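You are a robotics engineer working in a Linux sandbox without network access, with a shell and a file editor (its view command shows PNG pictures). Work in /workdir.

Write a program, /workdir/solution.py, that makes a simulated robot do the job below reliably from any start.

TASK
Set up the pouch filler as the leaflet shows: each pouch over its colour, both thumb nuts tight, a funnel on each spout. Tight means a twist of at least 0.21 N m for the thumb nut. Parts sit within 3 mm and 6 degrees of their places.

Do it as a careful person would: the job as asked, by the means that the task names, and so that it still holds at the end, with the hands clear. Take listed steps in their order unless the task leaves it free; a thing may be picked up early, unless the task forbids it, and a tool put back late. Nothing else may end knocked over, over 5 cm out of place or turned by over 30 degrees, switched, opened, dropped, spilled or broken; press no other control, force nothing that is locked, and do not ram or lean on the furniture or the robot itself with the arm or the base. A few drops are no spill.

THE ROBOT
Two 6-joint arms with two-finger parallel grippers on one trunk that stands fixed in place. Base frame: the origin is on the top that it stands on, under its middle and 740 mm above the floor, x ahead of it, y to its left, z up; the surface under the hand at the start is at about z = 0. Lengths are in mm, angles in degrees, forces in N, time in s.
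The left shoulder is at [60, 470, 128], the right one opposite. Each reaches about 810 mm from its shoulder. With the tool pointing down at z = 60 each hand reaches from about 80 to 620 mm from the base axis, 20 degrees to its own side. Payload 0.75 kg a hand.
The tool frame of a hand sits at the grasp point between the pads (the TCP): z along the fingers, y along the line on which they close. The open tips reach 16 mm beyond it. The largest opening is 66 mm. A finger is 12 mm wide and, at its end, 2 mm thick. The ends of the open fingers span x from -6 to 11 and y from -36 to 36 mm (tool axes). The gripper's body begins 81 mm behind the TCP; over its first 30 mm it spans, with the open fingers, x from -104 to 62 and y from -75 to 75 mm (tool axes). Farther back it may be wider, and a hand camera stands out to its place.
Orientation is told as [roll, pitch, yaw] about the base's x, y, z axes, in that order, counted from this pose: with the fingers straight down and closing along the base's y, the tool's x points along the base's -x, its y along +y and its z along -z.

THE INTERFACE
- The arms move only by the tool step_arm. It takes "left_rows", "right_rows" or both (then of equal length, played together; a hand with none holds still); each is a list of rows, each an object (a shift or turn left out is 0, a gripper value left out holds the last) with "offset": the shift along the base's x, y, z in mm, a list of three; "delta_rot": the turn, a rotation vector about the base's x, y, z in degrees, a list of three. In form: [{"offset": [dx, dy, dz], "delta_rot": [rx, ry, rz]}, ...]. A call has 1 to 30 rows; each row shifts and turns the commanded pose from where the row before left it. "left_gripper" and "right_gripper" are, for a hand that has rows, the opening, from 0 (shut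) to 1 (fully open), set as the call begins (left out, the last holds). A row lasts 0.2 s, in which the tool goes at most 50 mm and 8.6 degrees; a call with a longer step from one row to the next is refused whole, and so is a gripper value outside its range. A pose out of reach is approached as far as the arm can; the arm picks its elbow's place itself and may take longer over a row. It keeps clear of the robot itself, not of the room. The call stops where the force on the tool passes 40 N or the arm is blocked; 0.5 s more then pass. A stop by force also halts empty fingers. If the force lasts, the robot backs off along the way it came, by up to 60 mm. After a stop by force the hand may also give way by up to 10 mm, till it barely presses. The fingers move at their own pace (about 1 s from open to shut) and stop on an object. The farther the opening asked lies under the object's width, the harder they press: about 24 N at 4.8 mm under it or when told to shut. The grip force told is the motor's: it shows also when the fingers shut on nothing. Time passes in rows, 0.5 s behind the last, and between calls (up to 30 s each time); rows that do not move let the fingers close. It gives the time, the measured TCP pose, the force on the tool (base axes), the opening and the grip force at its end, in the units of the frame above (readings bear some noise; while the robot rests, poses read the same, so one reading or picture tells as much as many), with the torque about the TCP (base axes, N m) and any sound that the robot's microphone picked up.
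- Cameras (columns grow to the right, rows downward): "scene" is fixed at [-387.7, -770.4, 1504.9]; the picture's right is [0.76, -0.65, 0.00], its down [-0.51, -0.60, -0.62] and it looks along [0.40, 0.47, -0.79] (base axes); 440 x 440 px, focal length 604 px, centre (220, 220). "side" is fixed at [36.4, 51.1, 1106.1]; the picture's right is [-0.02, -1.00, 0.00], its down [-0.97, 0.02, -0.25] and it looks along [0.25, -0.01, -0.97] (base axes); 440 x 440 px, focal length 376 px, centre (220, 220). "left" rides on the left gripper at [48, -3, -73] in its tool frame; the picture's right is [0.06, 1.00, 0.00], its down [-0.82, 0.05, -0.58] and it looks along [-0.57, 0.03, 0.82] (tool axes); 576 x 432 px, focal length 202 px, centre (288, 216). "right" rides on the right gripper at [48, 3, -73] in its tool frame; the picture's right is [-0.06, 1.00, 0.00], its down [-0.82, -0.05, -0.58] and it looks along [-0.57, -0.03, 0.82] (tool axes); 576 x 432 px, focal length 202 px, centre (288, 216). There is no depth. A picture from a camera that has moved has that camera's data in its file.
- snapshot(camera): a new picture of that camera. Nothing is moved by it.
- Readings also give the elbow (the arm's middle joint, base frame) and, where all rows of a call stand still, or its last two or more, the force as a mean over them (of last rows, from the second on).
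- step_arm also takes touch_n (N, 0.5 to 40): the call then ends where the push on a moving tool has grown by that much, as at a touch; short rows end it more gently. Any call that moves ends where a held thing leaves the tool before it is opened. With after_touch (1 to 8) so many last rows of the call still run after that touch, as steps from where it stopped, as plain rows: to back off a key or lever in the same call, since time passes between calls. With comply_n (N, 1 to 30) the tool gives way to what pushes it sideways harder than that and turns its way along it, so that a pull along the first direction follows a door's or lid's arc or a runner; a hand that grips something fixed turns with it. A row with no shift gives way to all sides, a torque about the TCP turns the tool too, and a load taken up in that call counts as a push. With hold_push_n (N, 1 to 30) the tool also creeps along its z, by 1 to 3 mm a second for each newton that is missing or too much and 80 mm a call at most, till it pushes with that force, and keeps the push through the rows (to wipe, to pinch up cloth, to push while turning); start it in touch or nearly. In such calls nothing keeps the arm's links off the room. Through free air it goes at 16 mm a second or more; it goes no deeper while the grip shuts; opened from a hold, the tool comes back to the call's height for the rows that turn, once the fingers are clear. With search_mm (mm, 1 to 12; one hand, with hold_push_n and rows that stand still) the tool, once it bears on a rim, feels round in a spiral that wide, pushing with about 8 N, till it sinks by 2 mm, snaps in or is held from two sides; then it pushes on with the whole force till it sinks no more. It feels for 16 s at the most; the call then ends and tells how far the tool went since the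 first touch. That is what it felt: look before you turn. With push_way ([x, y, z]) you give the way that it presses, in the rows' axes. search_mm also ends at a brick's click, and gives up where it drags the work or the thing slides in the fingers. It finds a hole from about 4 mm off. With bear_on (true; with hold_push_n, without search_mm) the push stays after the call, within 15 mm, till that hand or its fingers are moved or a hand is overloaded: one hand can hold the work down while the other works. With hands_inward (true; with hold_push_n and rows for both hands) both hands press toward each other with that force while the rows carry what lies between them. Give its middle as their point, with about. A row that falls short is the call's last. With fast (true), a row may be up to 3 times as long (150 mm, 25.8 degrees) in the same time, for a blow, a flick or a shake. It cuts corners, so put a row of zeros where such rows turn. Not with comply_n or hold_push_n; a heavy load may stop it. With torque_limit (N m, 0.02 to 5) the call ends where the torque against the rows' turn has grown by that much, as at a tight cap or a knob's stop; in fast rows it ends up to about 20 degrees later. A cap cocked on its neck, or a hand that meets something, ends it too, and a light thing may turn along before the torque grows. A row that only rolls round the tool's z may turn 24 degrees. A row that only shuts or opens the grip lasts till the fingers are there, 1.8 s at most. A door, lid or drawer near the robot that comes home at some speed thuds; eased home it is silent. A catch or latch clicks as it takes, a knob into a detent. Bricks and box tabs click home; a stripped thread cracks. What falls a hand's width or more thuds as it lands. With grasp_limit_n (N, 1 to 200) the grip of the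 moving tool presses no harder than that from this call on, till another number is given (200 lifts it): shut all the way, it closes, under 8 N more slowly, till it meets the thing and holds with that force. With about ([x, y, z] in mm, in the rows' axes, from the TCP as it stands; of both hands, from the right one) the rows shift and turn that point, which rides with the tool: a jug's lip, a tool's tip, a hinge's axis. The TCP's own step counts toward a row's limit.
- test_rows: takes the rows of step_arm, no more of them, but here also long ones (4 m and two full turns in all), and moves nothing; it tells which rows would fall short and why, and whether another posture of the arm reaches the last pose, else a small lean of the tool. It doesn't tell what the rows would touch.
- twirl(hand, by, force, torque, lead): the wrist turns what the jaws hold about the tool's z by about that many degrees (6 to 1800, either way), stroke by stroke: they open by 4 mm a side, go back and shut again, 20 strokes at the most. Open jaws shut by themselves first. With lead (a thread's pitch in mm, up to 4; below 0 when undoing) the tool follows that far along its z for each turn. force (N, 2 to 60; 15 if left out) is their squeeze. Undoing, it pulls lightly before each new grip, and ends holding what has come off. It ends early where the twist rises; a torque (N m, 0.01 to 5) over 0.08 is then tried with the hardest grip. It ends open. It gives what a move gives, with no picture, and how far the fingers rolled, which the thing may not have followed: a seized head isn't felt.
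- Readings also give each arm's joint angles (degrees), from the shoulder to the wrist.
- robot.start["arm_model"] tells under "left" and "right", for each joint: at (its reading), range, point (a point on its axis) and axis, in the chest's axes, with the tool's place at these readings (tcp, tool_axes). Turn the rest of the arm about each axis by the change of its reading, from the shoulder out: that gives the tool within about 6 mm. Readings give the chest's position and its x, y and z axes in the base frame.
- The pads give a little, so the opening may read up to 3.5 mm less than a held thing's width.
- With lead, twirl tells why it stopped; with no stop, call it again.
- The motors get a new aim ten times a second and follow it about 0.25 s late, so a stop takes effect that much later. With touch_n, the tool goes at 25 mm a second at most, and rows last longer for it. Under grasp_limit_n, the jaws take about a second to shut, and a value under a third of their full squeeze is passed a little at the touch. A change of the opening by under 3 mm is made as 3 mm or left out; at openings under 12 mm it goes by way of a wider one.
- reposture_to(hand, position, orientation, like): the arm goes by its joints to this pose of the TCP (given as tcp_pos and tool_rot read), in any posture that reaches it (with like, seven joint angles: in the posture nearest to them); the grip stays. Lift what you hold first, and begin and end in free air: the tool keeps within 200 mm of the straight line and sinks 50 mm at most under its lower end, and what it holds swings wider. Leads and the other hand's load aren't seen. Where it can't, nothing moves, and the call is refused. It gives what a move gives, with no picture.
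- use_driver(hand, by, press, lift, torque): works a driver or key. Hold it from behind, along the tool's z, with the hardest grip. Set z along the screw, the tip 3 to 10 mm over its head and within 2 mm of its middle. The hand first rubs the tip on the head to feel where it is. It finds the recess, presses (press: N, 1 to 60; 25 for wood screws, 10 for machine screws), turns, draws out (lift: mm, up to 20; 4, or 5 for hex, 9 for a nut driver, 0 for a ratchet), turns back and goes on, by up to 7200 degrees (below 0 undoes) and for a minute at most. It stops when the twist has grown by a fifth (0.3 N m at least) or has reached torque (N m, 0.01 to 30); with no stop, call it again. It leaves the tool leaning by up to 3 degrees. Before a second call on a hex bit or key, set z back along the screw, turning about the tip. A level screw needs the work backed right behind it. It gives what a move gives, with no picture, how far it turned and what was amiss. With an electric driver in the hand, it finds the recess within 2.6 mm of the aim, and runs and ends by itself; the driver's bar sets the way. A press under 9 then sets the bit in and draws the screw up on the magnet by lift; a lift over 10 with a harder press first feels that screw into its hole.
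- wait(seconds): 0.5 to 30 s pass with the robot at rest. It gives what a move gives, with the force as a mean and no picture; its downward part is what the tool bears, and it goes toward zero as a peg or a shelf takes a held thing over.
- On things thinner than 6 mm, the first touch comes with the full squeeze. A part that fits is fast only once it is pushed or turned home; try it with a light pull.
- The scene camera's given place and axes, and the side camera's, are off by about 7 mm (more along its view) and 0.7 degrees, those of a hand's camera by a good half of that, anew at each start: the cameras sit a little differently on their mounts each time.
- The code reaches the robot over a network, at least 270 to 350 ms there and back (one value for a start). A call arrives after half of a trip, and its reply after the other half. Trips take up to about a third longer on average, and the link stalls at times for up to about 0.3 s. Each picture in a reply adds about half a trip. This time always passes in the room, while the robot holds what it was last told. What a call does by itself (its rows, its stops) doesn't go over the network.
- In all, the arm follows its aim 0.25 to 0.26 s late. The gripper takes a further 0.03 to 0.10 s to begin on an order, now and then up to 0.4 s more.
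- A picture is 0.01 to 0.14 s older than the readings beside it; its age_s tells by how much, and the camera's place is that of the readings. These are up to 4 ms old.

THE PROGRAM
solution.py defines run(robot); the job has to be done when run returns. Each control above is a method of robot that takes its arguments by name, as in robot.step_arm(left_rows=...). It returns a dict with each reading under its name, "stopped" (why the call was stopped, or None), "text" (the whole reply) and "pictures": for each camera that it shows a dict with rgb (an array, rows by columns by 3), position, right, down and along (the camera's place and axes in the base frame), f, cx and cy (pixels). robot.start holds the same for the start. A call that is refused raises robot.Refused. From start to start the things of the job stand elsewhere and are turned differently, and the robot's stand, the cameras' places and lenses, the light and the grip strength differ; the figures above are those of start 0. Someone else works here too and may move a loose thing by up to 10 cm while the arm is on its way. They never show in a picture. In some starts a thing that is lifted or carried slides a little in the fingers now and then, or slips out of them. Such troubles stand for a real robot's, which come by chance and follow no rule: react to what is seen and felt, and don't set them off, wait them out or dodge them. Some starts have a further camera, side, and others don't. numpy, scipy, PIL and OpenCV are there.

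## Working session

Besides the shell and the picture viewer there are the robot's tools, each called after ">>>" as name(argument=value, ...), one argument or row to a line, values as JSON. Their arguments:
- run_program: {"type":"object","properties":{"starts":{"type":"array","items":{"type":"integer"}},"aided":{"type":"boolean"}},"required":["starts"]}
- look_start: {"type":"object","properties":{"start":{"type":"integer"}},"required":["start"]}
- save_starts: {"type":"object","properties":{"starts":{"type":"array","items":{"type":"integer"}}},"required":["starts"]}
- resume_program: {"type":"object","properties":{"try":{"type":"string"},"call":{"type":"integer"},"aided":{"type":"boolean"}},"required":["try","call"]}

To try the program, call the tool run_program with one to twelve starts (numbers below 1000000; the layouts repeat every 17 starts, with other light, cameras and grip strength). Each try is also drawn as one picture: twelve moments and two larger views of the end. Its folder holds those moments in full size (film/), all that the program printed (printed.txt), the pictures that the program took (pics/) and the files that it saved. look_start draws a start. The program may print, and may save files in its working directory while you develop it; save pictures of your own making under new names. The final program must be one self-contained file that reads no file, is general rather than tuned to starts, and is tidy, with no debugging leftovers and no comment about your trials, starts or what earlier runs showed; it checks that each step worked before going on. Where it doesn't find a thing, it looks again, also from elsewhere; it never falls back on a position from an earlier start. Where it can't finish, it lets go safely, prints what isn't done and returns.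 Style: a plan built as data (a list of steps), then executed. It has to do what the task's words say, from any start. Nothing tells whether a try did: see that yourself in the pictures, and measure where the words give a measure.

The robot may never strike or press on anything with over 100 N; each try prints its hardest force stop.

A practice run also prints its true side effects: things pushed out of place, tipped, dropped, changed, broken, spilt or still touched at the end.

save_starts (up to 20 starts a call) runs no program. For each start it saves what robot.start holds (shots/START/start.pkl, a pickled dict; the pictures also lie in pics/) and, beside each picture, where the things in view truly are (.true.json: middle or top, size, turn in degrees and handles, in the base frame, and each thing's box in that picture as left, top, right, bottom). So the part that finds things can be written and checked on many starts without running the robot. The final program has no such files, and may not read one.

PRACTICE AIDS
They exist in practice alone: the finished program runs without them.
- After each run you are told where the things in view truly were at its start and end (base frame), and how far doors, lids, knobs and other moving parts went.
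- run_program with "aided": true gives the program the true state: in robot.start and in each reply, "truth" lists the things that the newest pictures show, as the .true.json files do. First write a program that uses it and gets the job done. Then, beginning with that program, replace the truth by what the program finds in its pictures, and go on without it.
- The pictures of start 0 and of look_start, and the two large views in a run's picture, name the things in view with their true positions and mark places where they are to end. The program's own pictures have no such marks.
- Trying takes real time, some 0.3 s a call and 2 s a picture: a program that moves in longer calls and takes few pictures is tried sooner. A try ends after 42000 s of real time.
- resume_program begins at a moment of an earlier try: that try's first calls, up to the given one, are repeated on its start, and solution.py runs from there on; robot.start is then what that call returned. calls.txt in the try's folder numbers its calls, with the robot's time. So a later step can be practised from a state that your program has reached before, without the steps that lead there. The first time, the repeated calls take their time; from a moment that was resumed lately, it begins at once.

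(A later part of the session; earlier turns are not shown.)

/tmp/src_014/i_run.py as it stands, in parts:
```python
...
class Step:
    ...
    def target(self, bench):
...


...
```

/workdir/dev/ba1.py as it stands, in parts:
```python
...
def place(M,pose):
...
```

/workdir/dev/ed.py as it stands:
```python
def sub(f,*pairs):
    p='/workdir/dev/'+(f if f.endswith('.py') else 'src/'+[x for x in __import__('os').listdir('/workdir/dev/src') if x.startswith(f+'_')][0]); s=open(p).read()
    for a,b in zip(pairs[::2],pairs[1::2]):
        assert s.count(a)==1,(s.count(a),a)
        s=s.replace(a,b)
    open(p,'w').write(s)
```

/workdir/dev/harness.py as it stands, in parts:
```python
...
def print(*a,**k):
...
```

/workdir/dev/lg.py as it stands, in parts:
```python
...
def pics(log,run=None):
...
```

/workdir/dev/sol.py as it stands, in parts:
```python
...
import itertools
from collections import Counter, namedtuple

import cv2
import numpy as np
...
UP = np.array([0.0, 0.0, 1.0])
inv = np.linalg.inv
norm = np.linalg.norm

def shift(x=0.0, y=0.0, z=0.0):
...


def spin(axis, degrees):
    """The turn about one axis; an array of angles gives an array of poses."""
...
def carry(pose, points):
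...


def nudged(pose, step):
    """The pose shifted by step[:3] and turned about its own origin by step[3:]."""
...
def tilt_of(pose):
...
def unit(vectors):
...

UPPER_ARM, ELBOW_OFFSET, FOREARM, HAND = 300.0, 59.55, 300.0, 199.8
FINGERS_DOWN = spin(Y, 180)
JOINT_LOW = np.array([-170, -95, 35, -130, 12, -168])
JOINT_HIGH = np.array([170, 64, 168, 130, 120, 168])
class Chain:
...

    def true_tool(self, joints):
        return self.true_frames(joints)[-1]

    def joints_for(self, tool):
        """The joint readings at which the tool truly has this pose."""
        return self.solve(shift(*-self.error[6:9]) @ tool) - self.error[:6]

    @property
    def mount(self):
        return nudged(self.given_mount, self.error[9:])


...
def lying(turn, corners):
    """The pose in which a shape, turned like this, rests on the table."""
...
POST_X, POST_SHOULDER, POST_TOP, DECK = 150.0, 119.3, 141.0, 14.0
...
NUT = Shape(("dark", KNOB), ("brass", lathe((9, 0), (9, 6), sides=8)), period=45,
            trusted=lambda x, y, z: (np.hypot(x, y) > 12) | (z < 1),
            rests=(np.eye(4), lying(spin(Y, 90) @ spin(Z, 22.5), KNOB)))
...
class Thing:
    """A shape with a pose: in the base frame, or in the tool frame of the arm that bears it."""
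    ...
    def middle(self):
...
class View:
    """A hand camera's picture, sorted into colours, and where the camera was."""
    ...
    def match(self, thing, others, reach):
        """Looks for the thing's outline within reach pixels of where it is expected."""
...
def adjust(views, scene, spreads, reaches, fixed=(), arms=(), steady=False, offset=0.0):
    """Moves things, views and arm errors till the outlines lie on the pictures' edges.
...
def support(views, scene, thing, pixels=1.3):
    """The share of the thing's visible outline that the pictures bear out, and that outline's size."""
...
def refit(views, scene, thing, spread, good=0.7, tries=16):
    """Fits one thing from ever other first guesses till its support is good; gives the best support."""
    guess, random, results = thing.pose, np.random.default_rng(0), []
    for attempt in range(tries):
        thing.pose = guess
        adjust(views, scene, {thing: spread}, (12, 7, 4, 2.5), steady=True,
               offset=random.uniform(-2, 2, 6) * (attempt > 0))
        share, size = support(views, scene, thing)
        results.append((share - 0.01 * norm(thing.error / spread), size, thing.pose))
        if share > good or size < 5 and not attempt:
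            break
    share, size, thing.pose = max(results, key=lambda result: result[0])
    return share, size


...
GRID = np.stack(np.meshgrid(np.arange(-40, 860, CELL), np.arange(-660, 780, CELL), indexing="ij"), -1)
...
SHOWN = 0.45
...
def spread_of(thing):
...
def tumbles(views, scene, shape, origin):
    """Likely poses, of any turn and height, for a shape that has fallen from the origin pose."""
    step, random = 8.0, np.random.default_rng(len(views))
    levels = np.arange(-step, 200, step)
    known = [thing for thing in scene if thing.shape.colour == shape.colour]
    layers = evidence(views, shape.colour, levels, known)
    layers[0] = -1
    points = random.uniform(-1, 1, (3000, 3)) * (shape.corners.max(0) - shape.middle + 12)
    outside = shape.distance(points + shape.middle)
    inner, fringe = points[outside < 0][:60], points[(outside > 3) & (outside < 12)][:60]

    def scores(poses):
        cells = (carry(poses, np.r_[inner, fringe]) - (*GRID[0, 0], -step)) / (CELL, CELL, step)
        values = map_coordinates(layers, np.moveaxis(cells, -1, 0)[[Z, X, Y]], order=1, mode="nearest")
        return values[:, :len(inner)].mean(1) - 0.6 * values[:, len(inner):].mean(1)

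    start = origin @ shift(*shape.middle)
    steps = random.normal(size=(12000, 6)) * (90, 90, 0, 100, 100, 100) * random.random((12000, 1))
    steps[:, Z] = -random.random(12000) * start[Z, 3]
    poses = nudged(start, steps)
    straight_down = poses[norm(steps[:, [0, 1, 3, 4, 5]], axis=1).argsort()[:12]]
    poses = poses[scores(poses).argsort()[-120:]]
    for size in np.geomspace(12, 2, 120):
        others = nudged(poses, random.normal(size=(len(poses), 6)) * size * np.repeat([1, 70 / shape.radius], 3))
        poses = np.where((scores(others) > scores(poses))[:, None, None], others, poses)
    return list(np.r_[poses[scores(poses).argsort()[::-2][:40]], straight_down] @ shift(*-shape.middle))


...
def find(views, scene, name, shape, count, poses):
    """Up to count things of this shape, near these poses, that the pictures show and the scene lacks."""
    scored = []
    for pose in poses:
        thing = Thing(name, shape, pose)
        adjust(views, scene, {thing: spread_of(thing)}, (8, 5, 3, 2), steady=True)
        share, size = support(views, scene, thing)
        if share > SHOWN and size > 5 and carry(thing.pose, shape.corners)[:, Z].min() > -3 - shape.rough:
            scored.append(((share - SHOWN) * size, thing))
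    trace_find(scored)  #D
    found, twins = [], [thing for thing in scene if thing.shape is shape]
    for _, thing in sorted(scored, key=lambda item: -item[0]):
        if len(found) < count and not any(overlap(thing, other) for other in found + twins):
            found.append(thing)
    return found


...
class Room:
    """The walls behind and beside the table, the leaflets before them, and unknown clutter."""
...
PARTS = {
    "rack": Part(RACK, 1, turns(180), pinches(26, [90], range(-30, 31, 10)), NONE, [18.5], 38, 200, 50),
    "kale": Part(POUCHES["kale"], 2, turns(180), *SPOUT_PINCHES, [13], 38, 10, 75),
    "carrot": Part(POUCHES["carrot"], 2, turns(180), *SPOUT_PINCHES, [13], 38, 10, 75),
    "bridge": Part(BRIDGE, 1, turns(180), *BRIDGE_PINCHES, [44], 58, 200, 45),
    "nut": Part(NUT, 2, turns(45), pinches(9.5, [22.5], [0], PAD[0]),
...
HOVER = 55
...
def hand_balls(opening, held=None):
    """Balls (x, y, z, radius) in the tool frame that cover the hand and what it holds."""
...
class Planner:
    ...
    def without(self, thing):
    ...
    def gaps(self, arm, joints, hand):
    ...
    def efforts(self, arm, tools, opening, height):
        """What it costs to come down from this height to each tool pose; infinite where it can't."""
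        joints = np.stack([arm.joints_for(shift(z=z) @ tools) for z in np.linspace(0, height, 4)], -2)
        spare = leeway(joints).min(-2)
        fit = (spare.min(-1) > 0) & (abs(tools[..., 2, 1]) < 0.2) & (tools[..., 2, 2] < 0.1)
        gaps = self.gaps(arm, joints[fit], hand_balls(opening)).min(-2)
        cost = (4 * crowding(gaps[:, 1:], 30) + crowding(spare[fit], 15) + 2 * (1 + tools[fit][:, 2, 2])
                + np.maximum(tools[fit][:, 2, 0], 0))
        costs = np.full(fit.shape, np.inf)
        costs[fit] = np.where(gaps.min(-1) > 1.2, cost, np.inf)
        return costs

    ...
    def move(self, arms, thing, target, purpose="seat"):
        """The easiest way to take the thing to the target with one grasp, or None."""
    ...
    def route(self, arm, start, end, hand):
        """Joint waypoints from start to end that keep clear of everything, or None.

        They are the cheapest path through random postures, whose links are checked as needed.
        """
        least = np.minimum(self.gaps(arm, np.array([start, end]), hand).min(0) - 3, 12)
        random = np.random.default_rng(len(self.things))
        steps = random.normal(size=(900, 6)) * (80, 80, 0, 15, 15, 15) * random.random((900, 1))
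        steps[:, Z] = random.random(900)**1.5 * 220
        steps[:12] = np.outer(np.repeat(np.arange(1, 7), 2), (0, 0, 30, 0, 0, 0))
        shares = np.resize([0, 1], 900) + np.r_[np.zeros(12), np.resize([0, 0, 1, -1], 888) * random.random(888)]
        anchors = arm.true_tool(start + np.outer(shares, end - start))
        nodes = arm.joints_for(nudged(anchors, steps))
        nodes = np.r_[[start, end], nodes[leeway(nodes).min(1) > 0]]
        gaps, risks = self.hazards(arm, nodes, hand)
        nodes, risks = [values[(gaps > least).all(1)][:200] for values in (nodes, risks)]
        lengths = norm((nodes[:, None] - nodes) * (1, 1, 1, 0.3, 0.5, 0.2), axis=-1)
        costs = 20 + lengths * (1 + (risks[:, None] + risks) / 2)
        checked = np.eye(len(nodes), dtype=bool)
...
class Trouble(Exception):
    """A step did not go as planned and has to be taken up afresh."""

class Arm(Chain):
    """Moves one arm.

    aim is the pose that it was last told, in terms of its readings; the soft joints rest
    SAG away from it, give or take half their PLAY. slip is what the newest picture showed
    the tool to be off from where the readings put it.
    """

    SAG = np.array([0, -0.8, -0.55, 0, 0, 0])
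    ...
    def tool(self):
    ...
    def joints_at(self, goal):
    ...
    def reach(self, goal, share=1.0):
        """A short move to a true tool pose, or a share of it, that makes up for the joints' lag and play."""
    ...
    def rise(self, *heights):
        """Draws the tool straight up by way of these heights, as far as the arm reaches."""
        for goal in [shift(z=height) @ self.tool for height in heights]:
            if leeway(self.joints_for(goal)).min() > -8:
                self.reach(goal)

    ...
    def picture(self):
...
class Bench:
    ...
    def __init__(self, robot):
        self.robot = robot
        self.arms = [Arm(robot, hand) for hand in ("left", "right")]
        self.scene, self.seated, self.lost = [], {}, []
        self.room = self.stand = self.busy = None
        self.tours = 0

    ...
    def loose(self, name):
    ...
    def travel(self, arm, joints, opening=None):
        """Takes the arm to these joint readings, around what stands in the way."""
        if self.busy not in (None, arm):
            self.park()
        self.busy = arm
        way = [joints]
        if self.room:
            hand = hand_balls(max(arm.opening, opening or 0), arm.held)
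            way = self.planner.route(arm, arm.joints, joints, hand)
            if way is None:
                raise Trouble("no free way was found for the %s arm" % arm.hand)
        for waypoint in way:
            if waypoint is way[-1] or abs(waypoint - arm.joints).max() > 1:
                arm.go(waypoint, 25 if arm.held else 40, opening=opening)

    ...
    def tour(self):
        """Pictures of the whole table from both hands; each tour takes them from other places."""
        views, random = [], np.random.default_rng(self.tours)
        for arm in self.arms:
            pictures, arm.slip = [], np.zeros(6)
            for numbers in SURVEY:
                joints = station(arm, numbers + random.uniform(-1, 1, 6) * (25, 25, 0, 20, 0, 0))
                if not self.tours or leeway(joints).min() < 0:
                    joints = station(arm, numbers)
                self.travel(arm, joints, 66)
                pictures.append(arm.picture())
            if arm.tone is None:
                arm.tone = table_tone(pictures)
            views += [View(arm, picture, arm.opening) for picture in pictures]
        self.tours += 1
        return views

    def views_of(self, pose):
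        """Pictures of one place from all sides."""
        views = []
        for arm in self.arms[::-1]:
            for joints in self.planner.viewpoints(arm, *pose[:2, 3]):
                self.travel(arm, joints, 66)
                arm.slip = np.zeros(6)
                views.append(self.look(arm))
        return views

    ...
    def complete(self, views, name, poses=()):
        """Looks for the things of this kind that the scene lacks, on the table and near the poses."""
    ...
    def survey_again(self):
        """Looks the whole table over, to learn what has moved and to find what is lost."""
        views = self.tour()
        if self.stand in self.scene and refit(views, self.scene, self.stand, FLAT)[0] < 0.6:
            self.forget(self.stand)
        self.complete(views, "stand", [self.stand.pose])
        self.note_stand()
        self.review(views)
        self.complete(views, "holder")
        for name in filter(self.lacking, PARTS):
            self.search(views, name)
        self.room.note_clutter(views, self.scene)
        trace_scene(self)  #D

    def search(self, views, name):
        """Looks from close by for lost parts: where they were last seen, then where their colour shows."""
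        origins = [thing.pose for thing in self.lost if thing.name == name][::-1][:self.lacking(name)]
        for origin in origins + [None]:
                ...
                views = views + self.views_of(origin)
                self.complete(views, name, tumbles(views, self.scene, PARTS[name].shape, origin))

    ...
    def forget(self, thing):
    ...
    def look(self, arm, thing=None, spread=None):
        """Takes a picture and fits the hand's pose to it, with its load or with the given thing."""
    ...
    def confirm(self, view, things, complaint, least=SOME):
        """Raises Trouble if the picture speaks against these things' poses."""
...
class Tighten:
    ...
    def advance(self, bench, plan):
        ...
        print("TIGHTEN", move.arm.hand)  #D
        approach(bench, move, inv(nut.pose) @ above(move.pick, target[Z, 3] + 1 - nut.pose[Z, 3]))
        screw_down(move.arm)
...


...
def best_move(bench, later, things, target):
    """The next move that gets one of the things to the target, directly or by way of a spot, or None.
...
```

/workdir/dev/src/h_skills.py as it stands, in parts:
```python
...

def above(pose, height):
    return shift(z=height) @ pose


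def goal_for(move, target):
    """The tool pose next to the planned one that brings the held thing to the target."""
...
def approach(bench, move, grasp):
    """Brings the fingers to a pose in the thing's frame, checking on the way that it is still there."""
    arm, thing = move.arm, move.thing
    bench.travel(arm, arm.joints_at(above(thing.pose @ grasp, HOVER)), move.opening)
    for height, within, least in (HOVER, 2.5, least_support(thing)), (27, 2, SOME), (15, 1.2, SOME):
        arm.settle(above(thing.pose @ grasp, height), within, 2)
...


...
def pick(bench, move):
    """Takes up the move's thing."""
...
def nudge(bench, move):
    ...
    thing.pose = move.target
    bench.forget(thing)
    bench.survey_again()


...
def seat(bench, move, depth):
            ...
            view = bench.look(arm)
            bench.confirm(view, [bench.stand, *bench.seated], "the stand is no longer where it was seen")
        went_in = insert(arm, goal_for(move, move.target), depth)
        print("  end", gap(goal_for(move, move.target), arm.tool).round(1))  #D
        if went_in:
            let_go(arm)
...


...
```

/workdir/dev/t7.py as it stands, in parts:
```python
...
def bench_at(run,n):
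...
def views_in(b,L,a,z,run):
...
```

View /workdir/v/a.png

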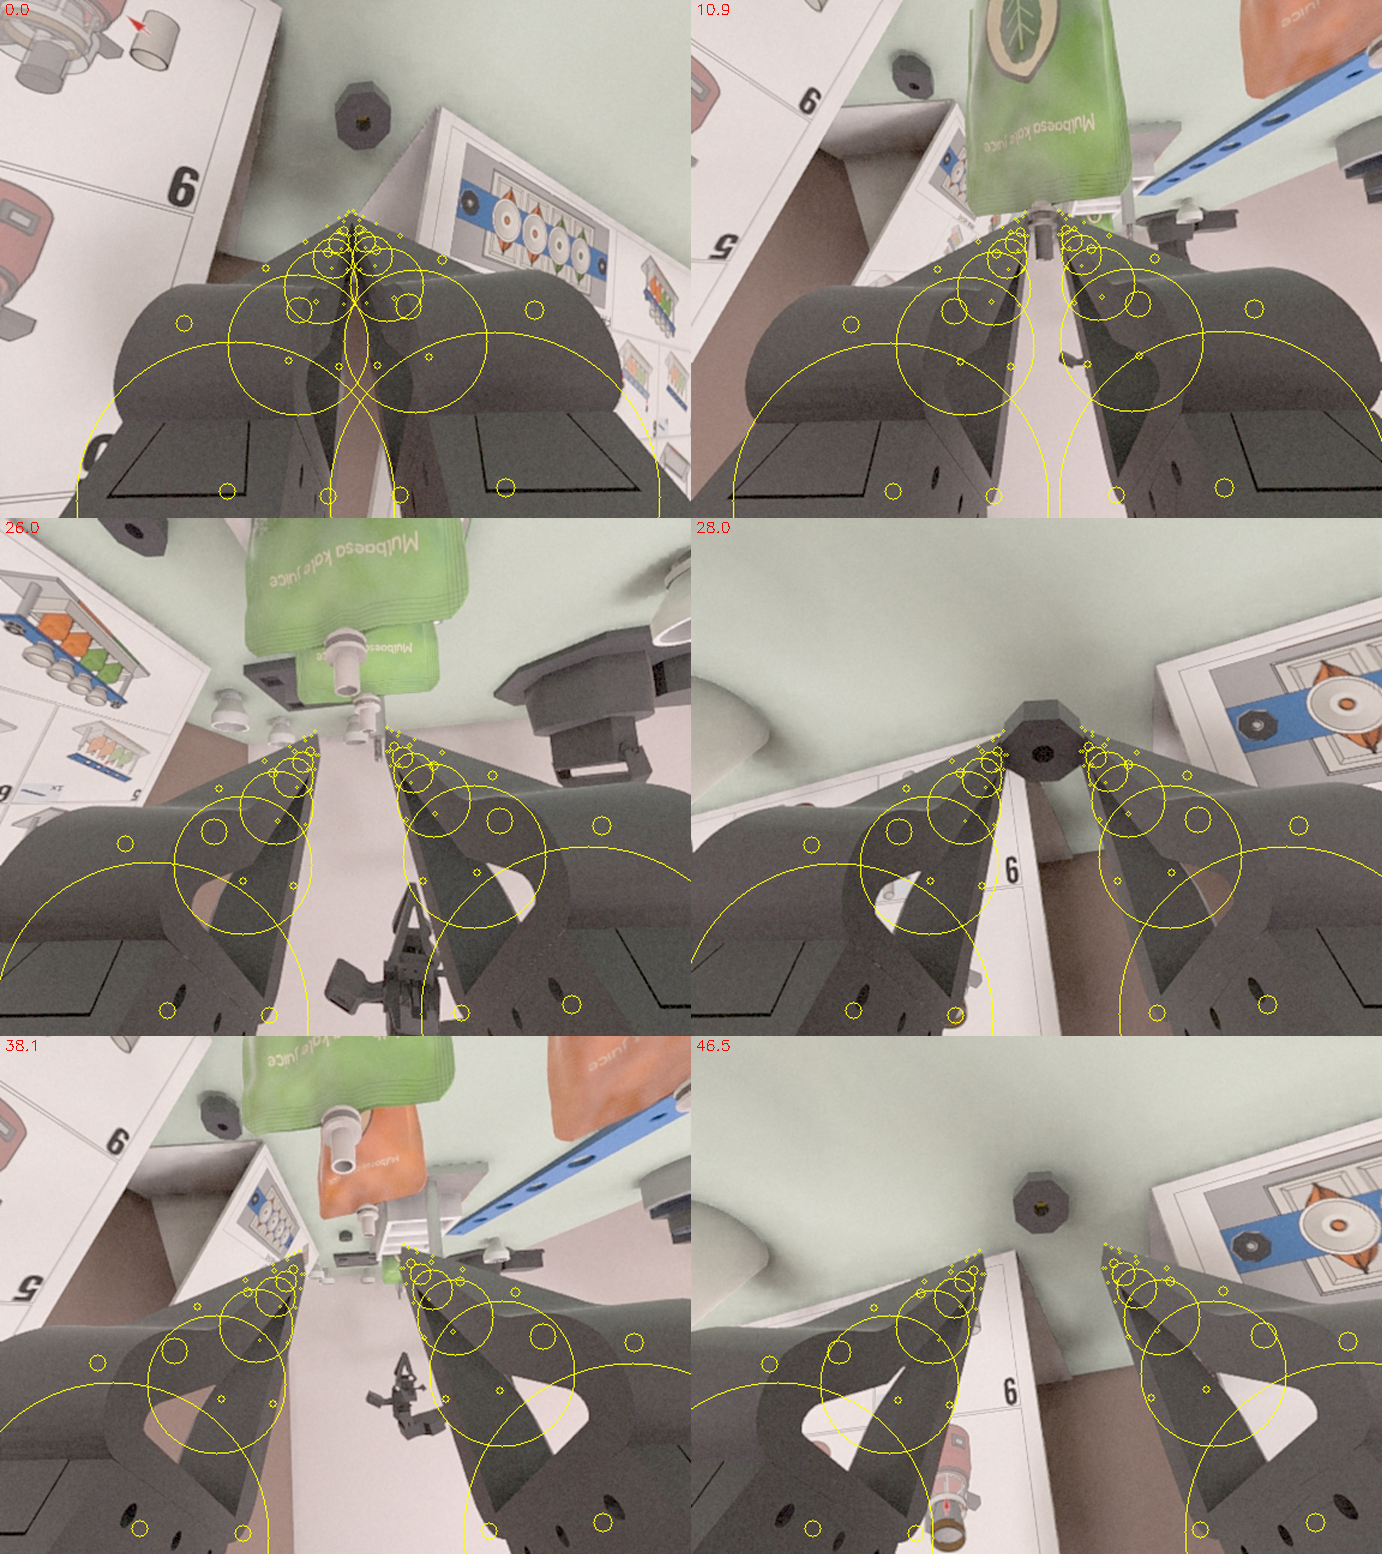

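```bash
cd /workdir/dev; cat > t22.py <<'E'
from t7 import *
import glob,re
for d in sorted(glob.glob('/workdir/runs/02[13]*'),key=lambda d:int(d.split('start')[-1])%17):
    run=d.split('/')[-1]
    f=sorted(glob.glob(d+'/cp*.pkl'),key=lambda f:int(f.split('cp')[-1][:-4]))[0]; b,L=bench_at(run,int(f.split('cp')[-1][:-4]))
    T={t['name']:t for e in L[:60] if isinstance(e[2],dict) for t in e[2].get('truth') or []}
    t=T['leaflet']; P=shift(*(t['centre']+sol.GAUGE))@spin(Z,t['yaw']+90); c=carry(P,np.array([(-96.5,-210,0),(-96.5,210,0)]))[:,:2]
    print(run,int(run.split('start')[-1])%17,c.round().tolist(),[x.shape.corners[[0,3],:2].round().tolist() for x in b.scene if x.name=='leaflet'])
E
python t22.py
```

```text
021_start51 0 [[510.0, -202.0], [510.0, 218.0]] [[[540.0, -668.0], [540.0, -236.0]], [[512.0, -156.0], [512.0, 236.0]]]
023_start52 1 [[550.0, -241.0], [536.0, 178.0]] [[[552.0, -668.0], [552.0, -280.0]], [[550.0, -240.0], [531.0, 196.0]]]
021_start53 2 [[541.0, -218.0], [541.0, 202.0]] [[[536.0, -668.0], [536.0, -288.0]], [[540.0, -220.0], [540.0, 212.0]]]
021_start54 3 [[555.0, -210.0], [555.0, 210.0]] [[[548.0, -668.0], [548.0, -284.0]], [[556.0, -216.0], [556.0, 224.0]]]
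023_start55 4 [[542.0, -216.0], [542.0, 204.0]] [[[540.0, -668.0], [540.0, -284.0]], [[540.0, -220.0], [540.0, 220.0]]]
023_start56 5 [[557.0, -218.0], [557.0, 202.0]] [[[552.0, -668.0], [552.0, -284.0]], [[560.0, -220.0], [560.0, 232.0]]]
023_start57 6 [[541.0, -235.0], [549.0, 185.0]] [[[534.0, -668.0], [542.0, -296.0]], [[539.0, -188.0], [553.0, 188.0]]]
023_start58 7 [[548.0, -213.0], [548.0, 207.0]] [[[548.0, -668.0], [548.0, -280.0]], [[548.0, -212.0], [548.0, 220.0]]]
023_start59 8 [[500.0, -231.0], [485.0, 189.0]] [[[492.0, -668.0], [496.0, -292.0]], [[498.0, -236.0], [487.0, 200.0]]]
023_start60 9 [[543.0, -97.0], [550.0, 323.0]] [[[556.0, -668.0], [556.0, -180.0]], [[552.0, -100.0], [552.0, 336.0]]]
021_start43 9 [[542.0, -97.0], [549.0, 323.0]] [[[560.0, -668.0], [554.0, -180.0]], [[552.0, -96.0], [552.0, 332.0]]]
021_start44 10 [[545.0, -216.0], [545.0, 204.0]] [[[548.0, -668.0], [548.0, -288.0]], [[548.0, -216.0], [548.0, 220.0]]]
023_start61 10 [[545.0, -215.0], [545.0, 205.0]] [[[552.0, -668.0], [552.0, -288.0]], [[548.0, -216.0], [548.0, 228.0]]]
021_start45 11 [[549.0, -222.0], [549.0, 198.0]] [[[540.0, -668.0], [540.0, -292.0]], [[552.0, -228.0], [552.0, 208.0]]]
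023_start62 11 [[548.0, -220.0], [548.0, 200.0]] [[[540.0, -668.0], [540.0, -288.0]], [[552.0, -228.0], [552.0, 208.0]]]
021_start46 12 [[556.0, -219.0], [556.0, 201.0]] [[[552.0, -668.0], [552.0, -280.0]], [[560.0, -224.0], [560.0, 220.0]]]
023_start63 12 [[555.0, -219.0], [555.0, 201.0]] [[[548.0, -668.0], [548.0, -280.0]], [[556.0, -220.0], [556.0, 220.0]]]
021_start47 13 [[545.0, -230.0], [538.0, 189.0]] [[[548.0, -668.0], [548.0, -284.0]], [[544.0, -180.0], [544.0, 204.0]]]
023_start64 13 [[545.0, -232.0], [538.0, 188.0]] [[[544.0, -668.0], [544.0, -288.0]], [[540.0, -196.0], [540.0, 204.0]]]
021_start48 14 [[564.0, -201.0], [557.0, 219.0]] [[[552.0, -668.0], [552.0, -284.0]], [[560.0, -200.0], [560.0, 232.0]]]
021_start49 15 [[551.0, -216.0], [551.0, 204.0]] [[[552.0, -668.0], [552.0, -280.0]], [[552.0, -220.0], [552.0, 220.0]]]
021_start50 16 [[550.0, -188.0], [536.0, 232.0]] [[[548.0, -668.0], [548.0, -280.0]], [[556.0, -184.0], [531.0, 260.0]]]
```

```bash
cd /workdir/dev; cp -r src /tmp/src_023; cat > t23.py <<'E'
from t7 import *
from t12 import first_views
import glob,re
from multiprocessing import Pool
def one(run):
    d='/workdir/runs/'+run
    f=sorted(glob.glob(d+'/cp*.pkl'),key=lambda f:int(f.split('cp')[-1][:-4]))[0]; n=int(f.split('cp')[-1][:-4]); b,L=bench_at(run,n)
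    V=views_in(b,L,0,n,run)[-24:]
    T={t['name']:t for e in L[:60] if isinstance(e[2],dict) for t in e[2].get('truth') or []}
    t=T['leaflet']; P=shift(*(t['centre']+sol.GAUGE))@spin(Z,t['yaw']+90); c=carry(P,np.array([(-96.5,-210,0),(-96.5,210,0)]))[:,:2]
    R=Room(V)
    return '%s %d back %d %s %s'%(run,int(run.split('start')[-1])%17,R.back,c.round().astype(int).tolist(),[x.shape.corners[[0,3],:2].round().astype(int).tolist() for x in R.leaflets])
if __name__=='__main__':
    runs=[d.split('/')[-1] for d in sorted(glob.glob('/workdir/runs/02[13]*'),key=lambda d:int(d.split('start')[-1])%17)]
    for s in Pool(4).imap(one,runs): print(s)
E
python - <<'E'
from ed import sub
sub('d','''        """A leaflet leans back from where the table ends well short of the wall."""
        ys, ends = GRID[0, :, 1], np.where(table, GRID[..., 0], 0).max(0)
        short = (ends < self.back - 90) & (ends > self.back - 300)
''','''        """A leaflet leans back from where the table ends well short of the wall; it is taken a little larger."""
        ys, ends = GRID[0, :, 1], np.where(table & (GRID[..., 0] < self.back - 140), GRID[..., 0], 0).max(0)
        short = (ends < self.back - 160) & (ends > self.back - 300)
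''','''(foot + slope * y + x, y, z) for y in ys[columns[[0, -1]]] + (-8, 8)''','''(foot + slope * y + x - 8, y, z) for y in ys[columns[[0, -1]]] + (-10, 10)''')
E
nproc; python t23.py
```

```text
2
021_start51 0 back 740 [[510, -202], [510, 218]] [[[532, -670], [532, -234]], [[504, -210], [504, 230]]]
023_start52 1 back 748 [[550, -241], [536, 178]] [[[544, -670], [544, -278]], [[543, -246], [524, 186]]]
021_start53 2 back 740 [[541, -218], [541, 202]] [[[528, -670], [528, -290]], [[532, -226], [532, 202]]]
021_start54 3 back 748 [[555, -210], [555, 210]] [[[540, -670], [540, -286]], [[548, -218], [548, 218]]]
023_start55 4 back 740 [[542, -216], [542, 204]] [[[532, -670], [532, -286]], [[532, -226], [532, 218]]]
023_start56 5 back 748 [[557, -218], [557, 202]] [[[540, -670], [540, -286]], [[552, -222], [552, 214]]]
023_start57 6 back 752 [[541, -235], [549, 185]] [[[527, -670], [533, -302]], [[529, -246], [545, 194]]]
023_start58 7 back 748 [[548, -213], [548, 207]] [[[540, -670], [540, -286]], [[540, -222], [540, 218]]]
023_start59 8 back 700 [[500, -231], [485, 189]] [[[484, -670], [484, -294]], [[489, -242], [478, 198]]]
023_start60 9 back 752 [[543, -97], [550, 323]] [[[546, -638], [546, -182]], [[540, -102], [540, 334]]]
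021_start43 9 back 748 [[542, -97], [549, 323]] [[[544, -638], [544, -182]], [[540, -102], [540, 338]]]
021_start44 10 back 748 [[545, -216], [545, 204]] [[[540, -670], [540, -290]], [[540, -222], [540, 210]]]
023_start61 10 back 748 [[545, -215], [545, 205]] [[[540, -670], [540, -286]], [[540, -222], [540, 214]]]
021_start45 11 back 748 [[549, -222], [549, 198]] [[[536, -670], [536, -290]], [[544, -230], [544, 206]]]
023_start62 11 back 748 [[548, -220], [548, 200]] [[[536, -670], [536, -290]], [[544, -230], [544, 210]]]
021_start46 12 back 752 [[556, -219], [556, 201]] [[[544, -670], [544, -282]], [[548, -226], [548, 214]]]
023_start63 12 back 748 [[555, -219], [555, 201]] [[[544, -670], [544, -282]], [[548, -226], [548, 210]]]
021_start47 13 back 748 [[545, -230], [538, 189]] [[[540, -670], [540, -286]], [[536, -238], [536, 202]]]
023_start64 13 back 748 [[545, -232], [538, 188]] [[[540, -670], [540, -286]], [[532, -238], [532, 202]]]
021_start48 14 back 752 [[564, -201], [557, 219]] [[[544, -670], [544, -286]], [[552, -202], [552, 234]]]
021_start49 15 back 748 [[551, -216], [551, 204]] [[[544, -670], [544, -278]], [[544, -222], [544, 218]]]
021_start50 16 back 748 [[550, -188], [536, 232]] [[[540, -670], [540, -286]], [[547, -194], [524, 246]]]
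```

```bash
cd /workdir/dev; cat > t24.py <<'E'
from t7 import *
import glob,re
from multiprocessing import Pool
def one(job):
    run,n=job; b,L=bench_at(run,n); out=[]
    k=n
    while L[k][0]=='snapshot' or not any(x in L[k][1] for x in('hold_push_n','grasp_limit_n')) and k>n-130 and k>1: k-=1
    P=[(i,c,p,r) for i,c,p,r in pics(L,run) if k<i<=n and next(L[j][2][c+'_gripper_width'] for j in range(i,0,-1) if isinstance(L[j][2],dict) and c+'_gripper_width' in L[j][2])>64]
    A={x.hand:x for x in b.arms}; V=[View(A[c],p,66) for i,c,p,r in P][-36:]
    for t in b.loose('nut'):
        T=[x for i,c,p,r in P for x in r.get('truth') or [] if 'nut' in x['name'] and norm(x['centre']-t.middle)<20]
        if not T: continue
        near=[v for v in V if norm(v.camera[:3,3]-t.middle)<330 ]
        scene=[x for x in b.scene if x is not t]; m=t.middle*(1,1,0); R={}
        for tilt in 0,45,90,180:
            for h in range(0,360,45) if tilt in(45,90) else (0,22):
                r=lying(spin(Z,h)@spin(Y,tilt)@spin(Z,22.5),NUT.corners); r=shift(*(m-carry(r,NUT.middle[None])[0]*(1,1,0)))@r
                x=Thing('nut',NUT,r); adjust(V,scene,{x:spread_of(x)},(8,5,3,2),steady=True)
                s=support(V,scene,x); key=min((0,45,90,135,180),key=lambda a:abs(a-tilt_of(x.pose)))
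                if key==0 and tilt: key=10
                if key not in R or (s[0]-.45)*s[1]>(R[key][0]-.45)*R[key][1]: R[key]=(*s,tilt_of(x.pose),carry(x.pose,NUT.corners)[:,Z].min(),support(V,scene,x,.6)[0])
        out.append('%s %d n%d true %d had %d | '%(run[2:],n,len(V),T[-1]['tilt'],tilt_of(t.pose))+' '.join('%d:%.2f/%d(%.2f z%.0f)'%(v[2],v[0],v[1],v[4],v[3]) for k,v in sorted(R.items())))
    return out
if __name__=='__main__':
    jobs=[]
    for d in sorted(glob.glob('/workdir/runs/02[013]*')):
        txt=open(d+'/out.txt').read(); seen=set()
        for m in re.finditer(r'scene ([^\n]*)\n(?:VERDICT[^\n]*\n)?cp (\d+)',txt):
            key=tuple(re.findall(r'nut\[ *(-?\d+)\d +(-?\d*)\d\]T',m.group(1)))
            if key and key not in seen and len(seen)<2: seen.add(key); jobs.append((d.split('/')[-1],int(m.group(2))))
    print(len(jobs))
    for s in Pool(2).imap(one,jobs):
        for x in s: print(x,flush=True)
E
timeout 560 python t24.py
```

```text
8
1_start46 148 n33 true 0 had 0 | 0:0.94/187(0.89 z0) 1:0.95/187(0.90 z-0) 53:0.90/185(0.74 z-3) 110:0.75/199(0.63 z-4) 117:0.73/222(0.59 z-4) 179:0.77/215(0.74 z6)
1_start46 148 n33 true 180 had 176 | 0:0.82/279(0.72 z-6) 21:0.72/277(0.51 z-9) 38:0.75/285(0.52 z-9) 78:0.49/299(0.33 z-5) 179:0.77/359(0.64 z0)
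1_start47 637 n34 true 0 had 0 | 0:0.91/188(0.72 z-1) 3:0.87/188(0.63 z-2) 54:0.84/186(0.57 z-5) 96:0.50/180(0.31 z-6) 121:0.66/212(0.46 z-6) 177:0.76/211(0.59 z4)
1_start47 637 n34 true 47 had 46 | 0:0.15/68(0.15 z-1) 39:0.21/39(0.17 z-9) 94:0.19/31(0.17 z-9) 180:0.00/11(0.00 z0)
3_start52 785 n33 true 0 had 0 | 0:0.86/200(0.77 z-0) 1:0.85/203(0.72 z-0) 54:0.79/198(0.58 z-4) 111:0.52/213(0.32 z-6) 122:0.67/217(0.50 z-5) 178:0.71/234(0.62 z5)
3_start52 785 n33 true 90 had 88 | 0:0.39/315(0.21 z1) 57:0.53/333(0.37 z-2) 87:0.82/282(0.65 z0) 158:0.39/382(0.25 z0)
3_start52 870 n36 true 0 had 0 | 0:0.89/208(0.78 z0) 3:0.88/209(0.77 z-0) 49:0.87/205(0.61 z-3) 96:0.47/198(0.29 z-5) 125:0.70/239(0.48 z-4) 176:0.74/239(0.65 z5)
3_start52 870 n36 true 90 had 89 | 0:0.32/362(0.19 z1) 66:0.44/380(0.31 z-2) 89:0.71/345(0.63 z0) 165:0.31/445(0.20 z2)
3_start58 149 n34 true 0 had 49 | 0:0.88/135(0.82 z-1) 52:0.88/130(0.72 z-4) 111:0.58/125(0.39 z-6) 121:0.72/149(0.52 z-4) 177:0.75/151(0.70 z4)
3_start58 149 n34 true 0 had 1 | 0:0.91/338(0.86 z-1) 0:0.92/338(0.87 z-1) 37:0.84/338(0.61 z-4) 103:0.57/356(0.45 z-5) 125:0.67/388(0.53 z-4) 179:0.73/407(0.69 z5)
3_start58 252 n33 true 0 had 49 | 0:0.94/134(0.88 z-1) 7:0.94/134(0.86 z-2) 24:0.93/133(0.69 z-4) 121:0.76/155(0.59 z-5) 179:0.76/155(0.72 z5)
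3_start58 252 n33 true 45 had 45 | 0:0.61/230(0.39 z-1) 45:0.80/245(0.71 z1) 77:0.58/246(0.45 z-3) 168:0.48/278(0.33 z2)
3_start60 135 n36 true 0 had 53 | 0:0.81/241(0.71 z1) 1:0.81/241(0.71 z1) 60:0.82/233(0.62 z-3) 77:0.75/238(0.56 z-2) 120:0.66/286(0.51 z-3) 179:0.66/263(0.57 z7)
3_start60 135 n36 true 0 had 1 | 0:0.86/336(0.78 z-0) 2:0.85/336(0.75 z-0) 37:0.73/326(0.55 z-3) 112:0.60/364(0.46 z-4) 114:0.61/356(0.47 z-4) 178:0.70/389(0.63 z5)
3_start60 1073 n36 true 0 had 57 | 0:0.53/227(0.43 z2) 18:0.48/229(0.35 z-1) 61:0.53/217(0.37 z-2) 80:0.51/221(0.31 z-1) 178:0.44/247(0.35 z7)
```

```bash
cd /workdir/dev; cat > t25.py <<'E'
import glob,re,collections
import numpy as np
D=collections.defaultdict(list)
for f in glob.glob('/workdir/runs/02[013]*/out.txt'):
    for l in open(f):
        m=re.match(r' (\d+) (pick|seat|put_down) .*?(rack|nut|funnel|bridge|kale|carrot) s([\d.]+)/(\d+) e\[[^\]]*\] y\S+ t(\S+) slip',l)
        if m:
            a=re.findall(r'(rack|nut|funnel|bridge|kale|carrot) s([\d.]+)/(\d+) e\[[^\]]*\] y\S+ t(\S+)',l)[-1]
            D[m.group(2),a[0]].append((float(a[1]),int(a[2]),a[3],f.split('/')[-2][2:],m.group(1)))
for k,v in sorted(D.items()):
    if k[0]!='put_down' and k[1] not in('kale','carrot'):
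        v.sort(); print(k,len(v),np.percentile([x[0] for x in v],[10,50]).round(2),[' '.join(map(str,x)) for x in v[:7]])
E
python t25.py
```

```text
('pick', 'bridge') 48 [0.81 0.88] ['0.5 70 11.0/11 3_start55 72', '0.77 87 0.1/1 1_start44 71', '0.78 79 0.1/1 3_start52 667', '0.79 80 0.6/1 0_start35 364', '0.8 102 0.1/0 0_start36 168', '0.81 89 0.3/0 0_start41 309', '0.81 91 0.3/1 3_start64 909']
('pick', 'funnel') 115 [0.61 0.92] ['0.0 0 0.1/0 0_start35 753', '0.0 0 0.8/1 0_start39 926', '0.36 52 0.1/0 1_start50 1365', '0.38 55 0.2/1 1_start54 820', '0.51 51 0.6/2 3_start52 1222', '0.53 52 0.2/1 1_start50 1406', '0.53 60 0.2/1 3_start57 1210']
('pick', 'nut') 107 [0.8  0.94] ['0.18 16 50.9/5 3_start58 761', '0.28 17 3.3/45 3_start58 791', '0.74 22 0.3/0 3_start52 107', '0.75 7 0.6/0 0_start35 408', '0.75 7 0.9/0 3_start52 707', '0.76 16 0.4/1 1_start45 70', '0.76 20 0.1/0 1_start47 136']
('pick', 'rack') 41 [0.3  0.82] ['0.11 8 0.3/0 1_start46 165', '0.14 6 0.2/0 1_start44 237', '0.22 8 1.2/2 3_start55 365', '0.25 7 0.6/0 1_start45 101', '0.3 9 0.2/0 3_start64 176', '0.33 8 1.0/0 3_start62 69', '0.42 11 0.1/0 3_start63 196']
('seat', 'bridge') 52 [0.82 0.9 ] ['0.76 90 0.4/1 3_start60 760', '0.79 90 0.6/1 3_start60 762', '0.81 91 0.3/1 3_start64 915', '0.81 91 0.4/1 3_start64 917', '0.82 87 0.2/0 1_start49 662', '0.82 89 0.3/1 0_start41 318', '0.82 90 0.2/1 3_start63 416']
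('seat', 'funnel') 194 [0.8  0.92] ['0.41 30 0.7/1 1_start53 968', '0.41 32 0.5/0 1_start53 966', '0.45 31 0.2/3 0_start36 946', '0.5 34 1.0/2 0_start36 944', '0.59 41 0.2/9 0_start38 1002', '0.65 31 9.9/1 0_start38 1000', '0.7 21 0.3/1 0_start35 762']
('seat', 'nut') 104 [0.8  0.88] ['0.28 17 0.3/42 3_start58 795', '0.28 17 0.3/42 3_start58 797', '0.72 17 0.5/6 1_start47 660', '0.76 16 0.4/1 1_start45 474', '0.76 16 0.4/1 1_start49 829', '0.76 16 0.4/1 1_start50 1244', '0.78 8 0.3/0 3_start58 650']
('seat', 'rack') 61 [0.14 0.83] ['0.0 6 0.6/1 1_start44 245', '0.0 7 0.3/1 1_start45 107', '0.0 7 0.7/1 1_start45 110', '0.11 8 0.2/0 1_start46 172', '0.11 8 0.2/1 3_start55 371', '0.11 8 0.7/1 0_start36 334', '0.14 6 0.3/0 1_start44 243']
```

```bash
cd /workdir/dev; python - <<'E'
from ed import sub
sub('a','JOINT_LOW = np.array([-170, -95, 35, -130, 12, -168])','JOINT_LOW = np.array([-170, -95, 28, -130, 12, -168])',
'''FOREARM, HAND = 300.0, 59.55, 300.0, 199.8
''','''FOREARM, HAND = 300.0, 59.55, 300.0, 199.8
STRETCH = 593.0
''',
'''    @property
    def mount(self):''','''    def above(self, tool, height):
        """The tool pose this much higher; at full stretch it leans outward, which keeps the wrist in reach."""
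        wrist = tool[..., :3, 3] - HAND * tool[..., :3, 2] - self.shoulder - self.error[6:9]
        excess = norm(wrist + height * UP, axis=-1) - np.maximum(norm(wrist, axis=-1), STRETCH)
        lean = unit(np.cross(tool[..., :3, 2], wrist)) * np.maximum(excess, 0)[..., None] / 3
        steps = np.concatenate([0 * lean + height * UP, lean], -1)
        return nudged(tool.reshape(-1, 4, 4), steps.reshape(-1, 6)).reshape(tool.shape)

    @property
    def mount(self):''',
'''inv = np.linalg.inv
''','''RANDOM = np.random.default_rng(0)
inv = np.linalg.inv
''')
sub('c','''    guess, random, results = thing.pose, np.random.default_rng(0), []''','''    guess, results = thing.pose, []''','offset=random.uniform','offset=RANDOM.uniform')
sub('d','''    step, random = 8.0, np.random.default_rng(len(views))
''','''    step = 8.0
''','points = random.uniform','points = RANDOM.uniform',
'steps = random.normal(size=(12000, 6)) * (90, 90, 0, 100, 100, 100) * random.random((12000, 1))','steps = RANDOM.normal(size=(12000, 6)) * (90, 90, 0, 100, 100, 100) * RANDOM.random((12000, 1))',
'-random.random(12000)','-RANDOM.random(12000)','nudged(poses, random.normal','nudged(poses, RANDOM.normal',
'''    """Up to count things of this shape, near these poses, that the pictures show and the scene lacks."""''',
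'''    """Up to count things of this shape, near these poses, that the pictures show and the scene lacks.

    Of poses that look much alike, those that stand upright and don't sink into the table are the likelier.
    """''',
'''        if share > SHOWN and size > 5 and carry(thing.pose, shape.corners)[:, Z].min() > -3 - shape.rough:
            scored.append(((share - SHOWN) * size, thing))
''','''        sunk = max(-carry(thing.pose, shape.corners)[:, Z].min(), 0)
        if share > SHOWN and size > 5 and sunk < 3 + shape.rough:
            odds = 0.05 * (tilt_of(thing.pose) < 0.3) - 0.035 * sunk / shape.rough
            scored.append(((share - SHOWN + odds) * size, thing))
''')
sub('e','''        joints = np.stack([arm.joints_for(shift(z=z) @ tools) for z in np.linspace(0, height, 4)], -2)
''','''        ways = np.stack([arm.above(tools, z) for z in np.linspace(0, height, 4)], -3)
        joints = arm.joints_for(ways)
''',
'''                + np.maximum(tools[fit][:, 2, 0], 0))
''','''                + np.maximum(tools[fit][:, 2, 0], 0) + 20 * np.ptp(ways[fit][..., :3, 2], axis=1).max(1))
''',
'''        random = np.random.default_rng(len(self.things))
''','',
'steps = random.normal(size=(900, 6)) * (80, 80, 0, 15, 15, 15) * random.random((900, 1))','steps = RANDOM.normal(size=(900, 6)) * (80, 80, 0, 15, 15, 15) * RANDOM.random((900, 1))',
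'= random.random(900)','= RANDOM.random(900)','* random.random(888)','* RANDOM.random(888)')
sub('f','''        for goal in [shift(z=height) @ self.tool for height in heights]:''','''        for goal in [self.above(self.tool, height) for height in heights]:''',
'''class Arm(Chain):''','''class NoWay(Trouble):
    """An arm found no free way to a pose, and has stayed where it was."""


class Arm(Chain):''')
sub('g','''raise Trouble("no free way''','''raise NoWay("no free way''',
'''        views, random = [], np.random.default_rng(self.tours)
''','''        views = []
''','numbers + random.uniform','numbers + RANDOM.uniform',
'''                self.travel(arm, joints, 66)
                pictures.append(arm.picture())
''','''                with suppress(NoWay):
                    self.travel(arm, joints, 66)
                    pictures.append(arm.picture())
''',
'''                self.travel(arm, joints, 66)
                arm.slip = np.zeros(6)
                views.append(self.look(arm))
''','''                with suppress(NoWay):
                    self.travel(arm, joints, 66)
                    arm.slip = np.zeros(6)
                    views.append(self.look(arm))
''',
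'self.room = self.stand = self.busy = None','self.room = self.stand = self.busy = self.handled = None',
'''        """Looks the whole table over, to learn what has moved and to find what is lost."""
        views = self.tour()
''','''        """Looks the whole table over, to learn what has moved; the part last handled is sought afresh."""
        views = self.tour()
        if self.handled in self.scene and self.handled not in self.seated:
            self.forget(self.handled)
''',
'''self.complete(views, name, tumbles(views, self.scene, PARTS[name].shape, origin))''','''self.complete(views, name, [origin, *tumbles(views, self.scene, PARTS[name].shape, origin)])''')
sub('a','''from collections import Counter, namedtuple
''','''from collections import Counter, namedtuple
from contextlib import suppress
''')
import re
p='src/h_skills.py'; s=open(p).read()
s=s.replace('''def above(pose, height):
    return shift(z=height) @ pose


''','')
s=re.sub(r'(?<![\w.])above\(','arm.above(',s)
s=s.replace('''    arm, thing = move.arm, move.thing
    bench.travel(arm, arm.joints_at(arm.above(thing.pose @ grasp, HOVER)), move.opening)''','''    arm, thing = move.arm, move.thing
    bench.travel(arm, arm.joints_at(arm.above(thing.pose @ grasp, HOVER)), move.opening)
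    bench.handled = thing''')
s=s.replace('''    bench.forget(thing)
    bench.survey_again()''','''    bench.survey_again()''')
s=s.replace('''"the stand is no longer where it was seen")
''','''"the stand is no longer where it was seen")
            if thing.name == "nut":
                bench.confirm(view, [thing], "the nut sits askew in the fingers", 0.55)
''')
open(p,'w').write(s)
sub('i','inv(nut.pose) @ above(move.pick, target[Z, 3] + 1 - nut.pose[Z, 3])','inv(nut.pose) @ shift(z=target[Z, 3] + 1 - nut.pose[Z, 3]) @ move.pick')
E
grep -n "random\|above" src/*.py | grep -v RANDOM | cut -c1-170
cat > t21.py <<'E'
from t7 import *
from t12 import first_views
run='023_start60'
b,L=bench_at(run,924); V=views_in(b,L,0,53,run); R=Room(V)
b.scene=[t for t in b.scene if t.name!='leaflet']+R.leaflets
t=b.loose('nut')[0]; t.pose=shift(567,-134,0)@spin(Z,8); P=b.planner; a=b.arms[1]
tgt=b.stand.pose@shift(-150,0,POST_TOP-4.6)
t0=time.time(); m=best_move(b,P,[t],tgt); print(time.time()-t0,m.purpose,m.cost,m.pick.round(2),m.place.round(2)); print(P.without(t).gaps(a,a.joints_for(m.pick),hand_balls(46)).round())
t.pose=m.target; m=best_move(b,P,[t],tgt); print(m.purpose,m.cost,[(a.joints_for(a.above(m.place,h)).round(),round(180-tilt_of(a.above(m.place,h)))) for h in (0,10,28,55)])
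E
python t21.py
```

```text
src/a_geometry.py:138:    def above(self, tool, height):
src/b_shapes.py:162:        """The points of its upper side above or below these, and of the table where it has none."""
src/e_planning.py:117:        ways = np.stack([arm.above(tools, z) for z in np.linspace(0, height, 4)], -3)
src/e_planning.py:231:        They are the cheapest path through random postures, whose links are checked as needed.
src/f_motion.py:118:        for goal in [self.above(self.tool, height) for height in heights]:
src/f_motion.py:129:        """Turns the last joint alone; above 0 is the way that a screw goes in."""
src/g_bench.py:38:    """Whether the thing is this near the target and not above it; a nut may have gone on down."""
src/h_skills.py:16:    bench.travel(arm, arm.joints_at(arm.above(thing.pose @ grasp, HOVER)), move.opening)
src/h_skills.py:19:        arm.settle(arm.above(thing.pose @ grasp, height), within, 2)
src/h_skills.py:22:    arm.reach(arm.above(thing.pose @ grasp, 6))
src/h_skills.py:64:    bench.travel(arm, arm.joints_at(arm.above(goal_for(move, move.target), 40)))
src/h_skills.py:67:        arm.reach(arm.above(goal_for(move, move.target), height))
src/h_skills.py:81:    arm.reach(arm.above(thing.pose @ grasp, stroke[Z]))
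src/h_skills.py:101:    """Lowers the held part into a seat whose mouth is depth above the goal; tells whether it went in.
src/h_skills.py:107:    arm.settle(arm.above(goal, depth + 5), 1.2 if arm.held.name in POUCHES else 0.9, 5)
src/h_skills.py:110:        arm.reach(arm.above(goal, height))
src/h_skills.py:116:        return not blocked and arm.settle(arm.above(goal, 2), 0.9, 6) < 4
src/h_skills.py:133:    bench.travel(arm, arm.joints_at(arm.above(goal_for(move, move.target), entry)))
src/h_skills.py:136:            arm.settle(arm.above(goal_for(move, move.target), height), 3, 2)
src/i_run.py:6:    """The step that seats a part at a pose on the stand; the seat's mouth is depth above it."""Traceback (most recent call last):
  File "/workdir/dev/t21.py", line 8, in <module>
    t0=time.time(); m=best_move(b,P,[t],tgt); print(time.time()-t0,m.purpose,m.cost,m.pick.round(2),m.place.round(2)); print(P.without(t).gaps(a,a.joints_for(m.pick),hand_balls(46)).round())
                                                                   ^^^^^^^^^
AttributeError: 'NoneType' object has no attribute 'purpose'
```

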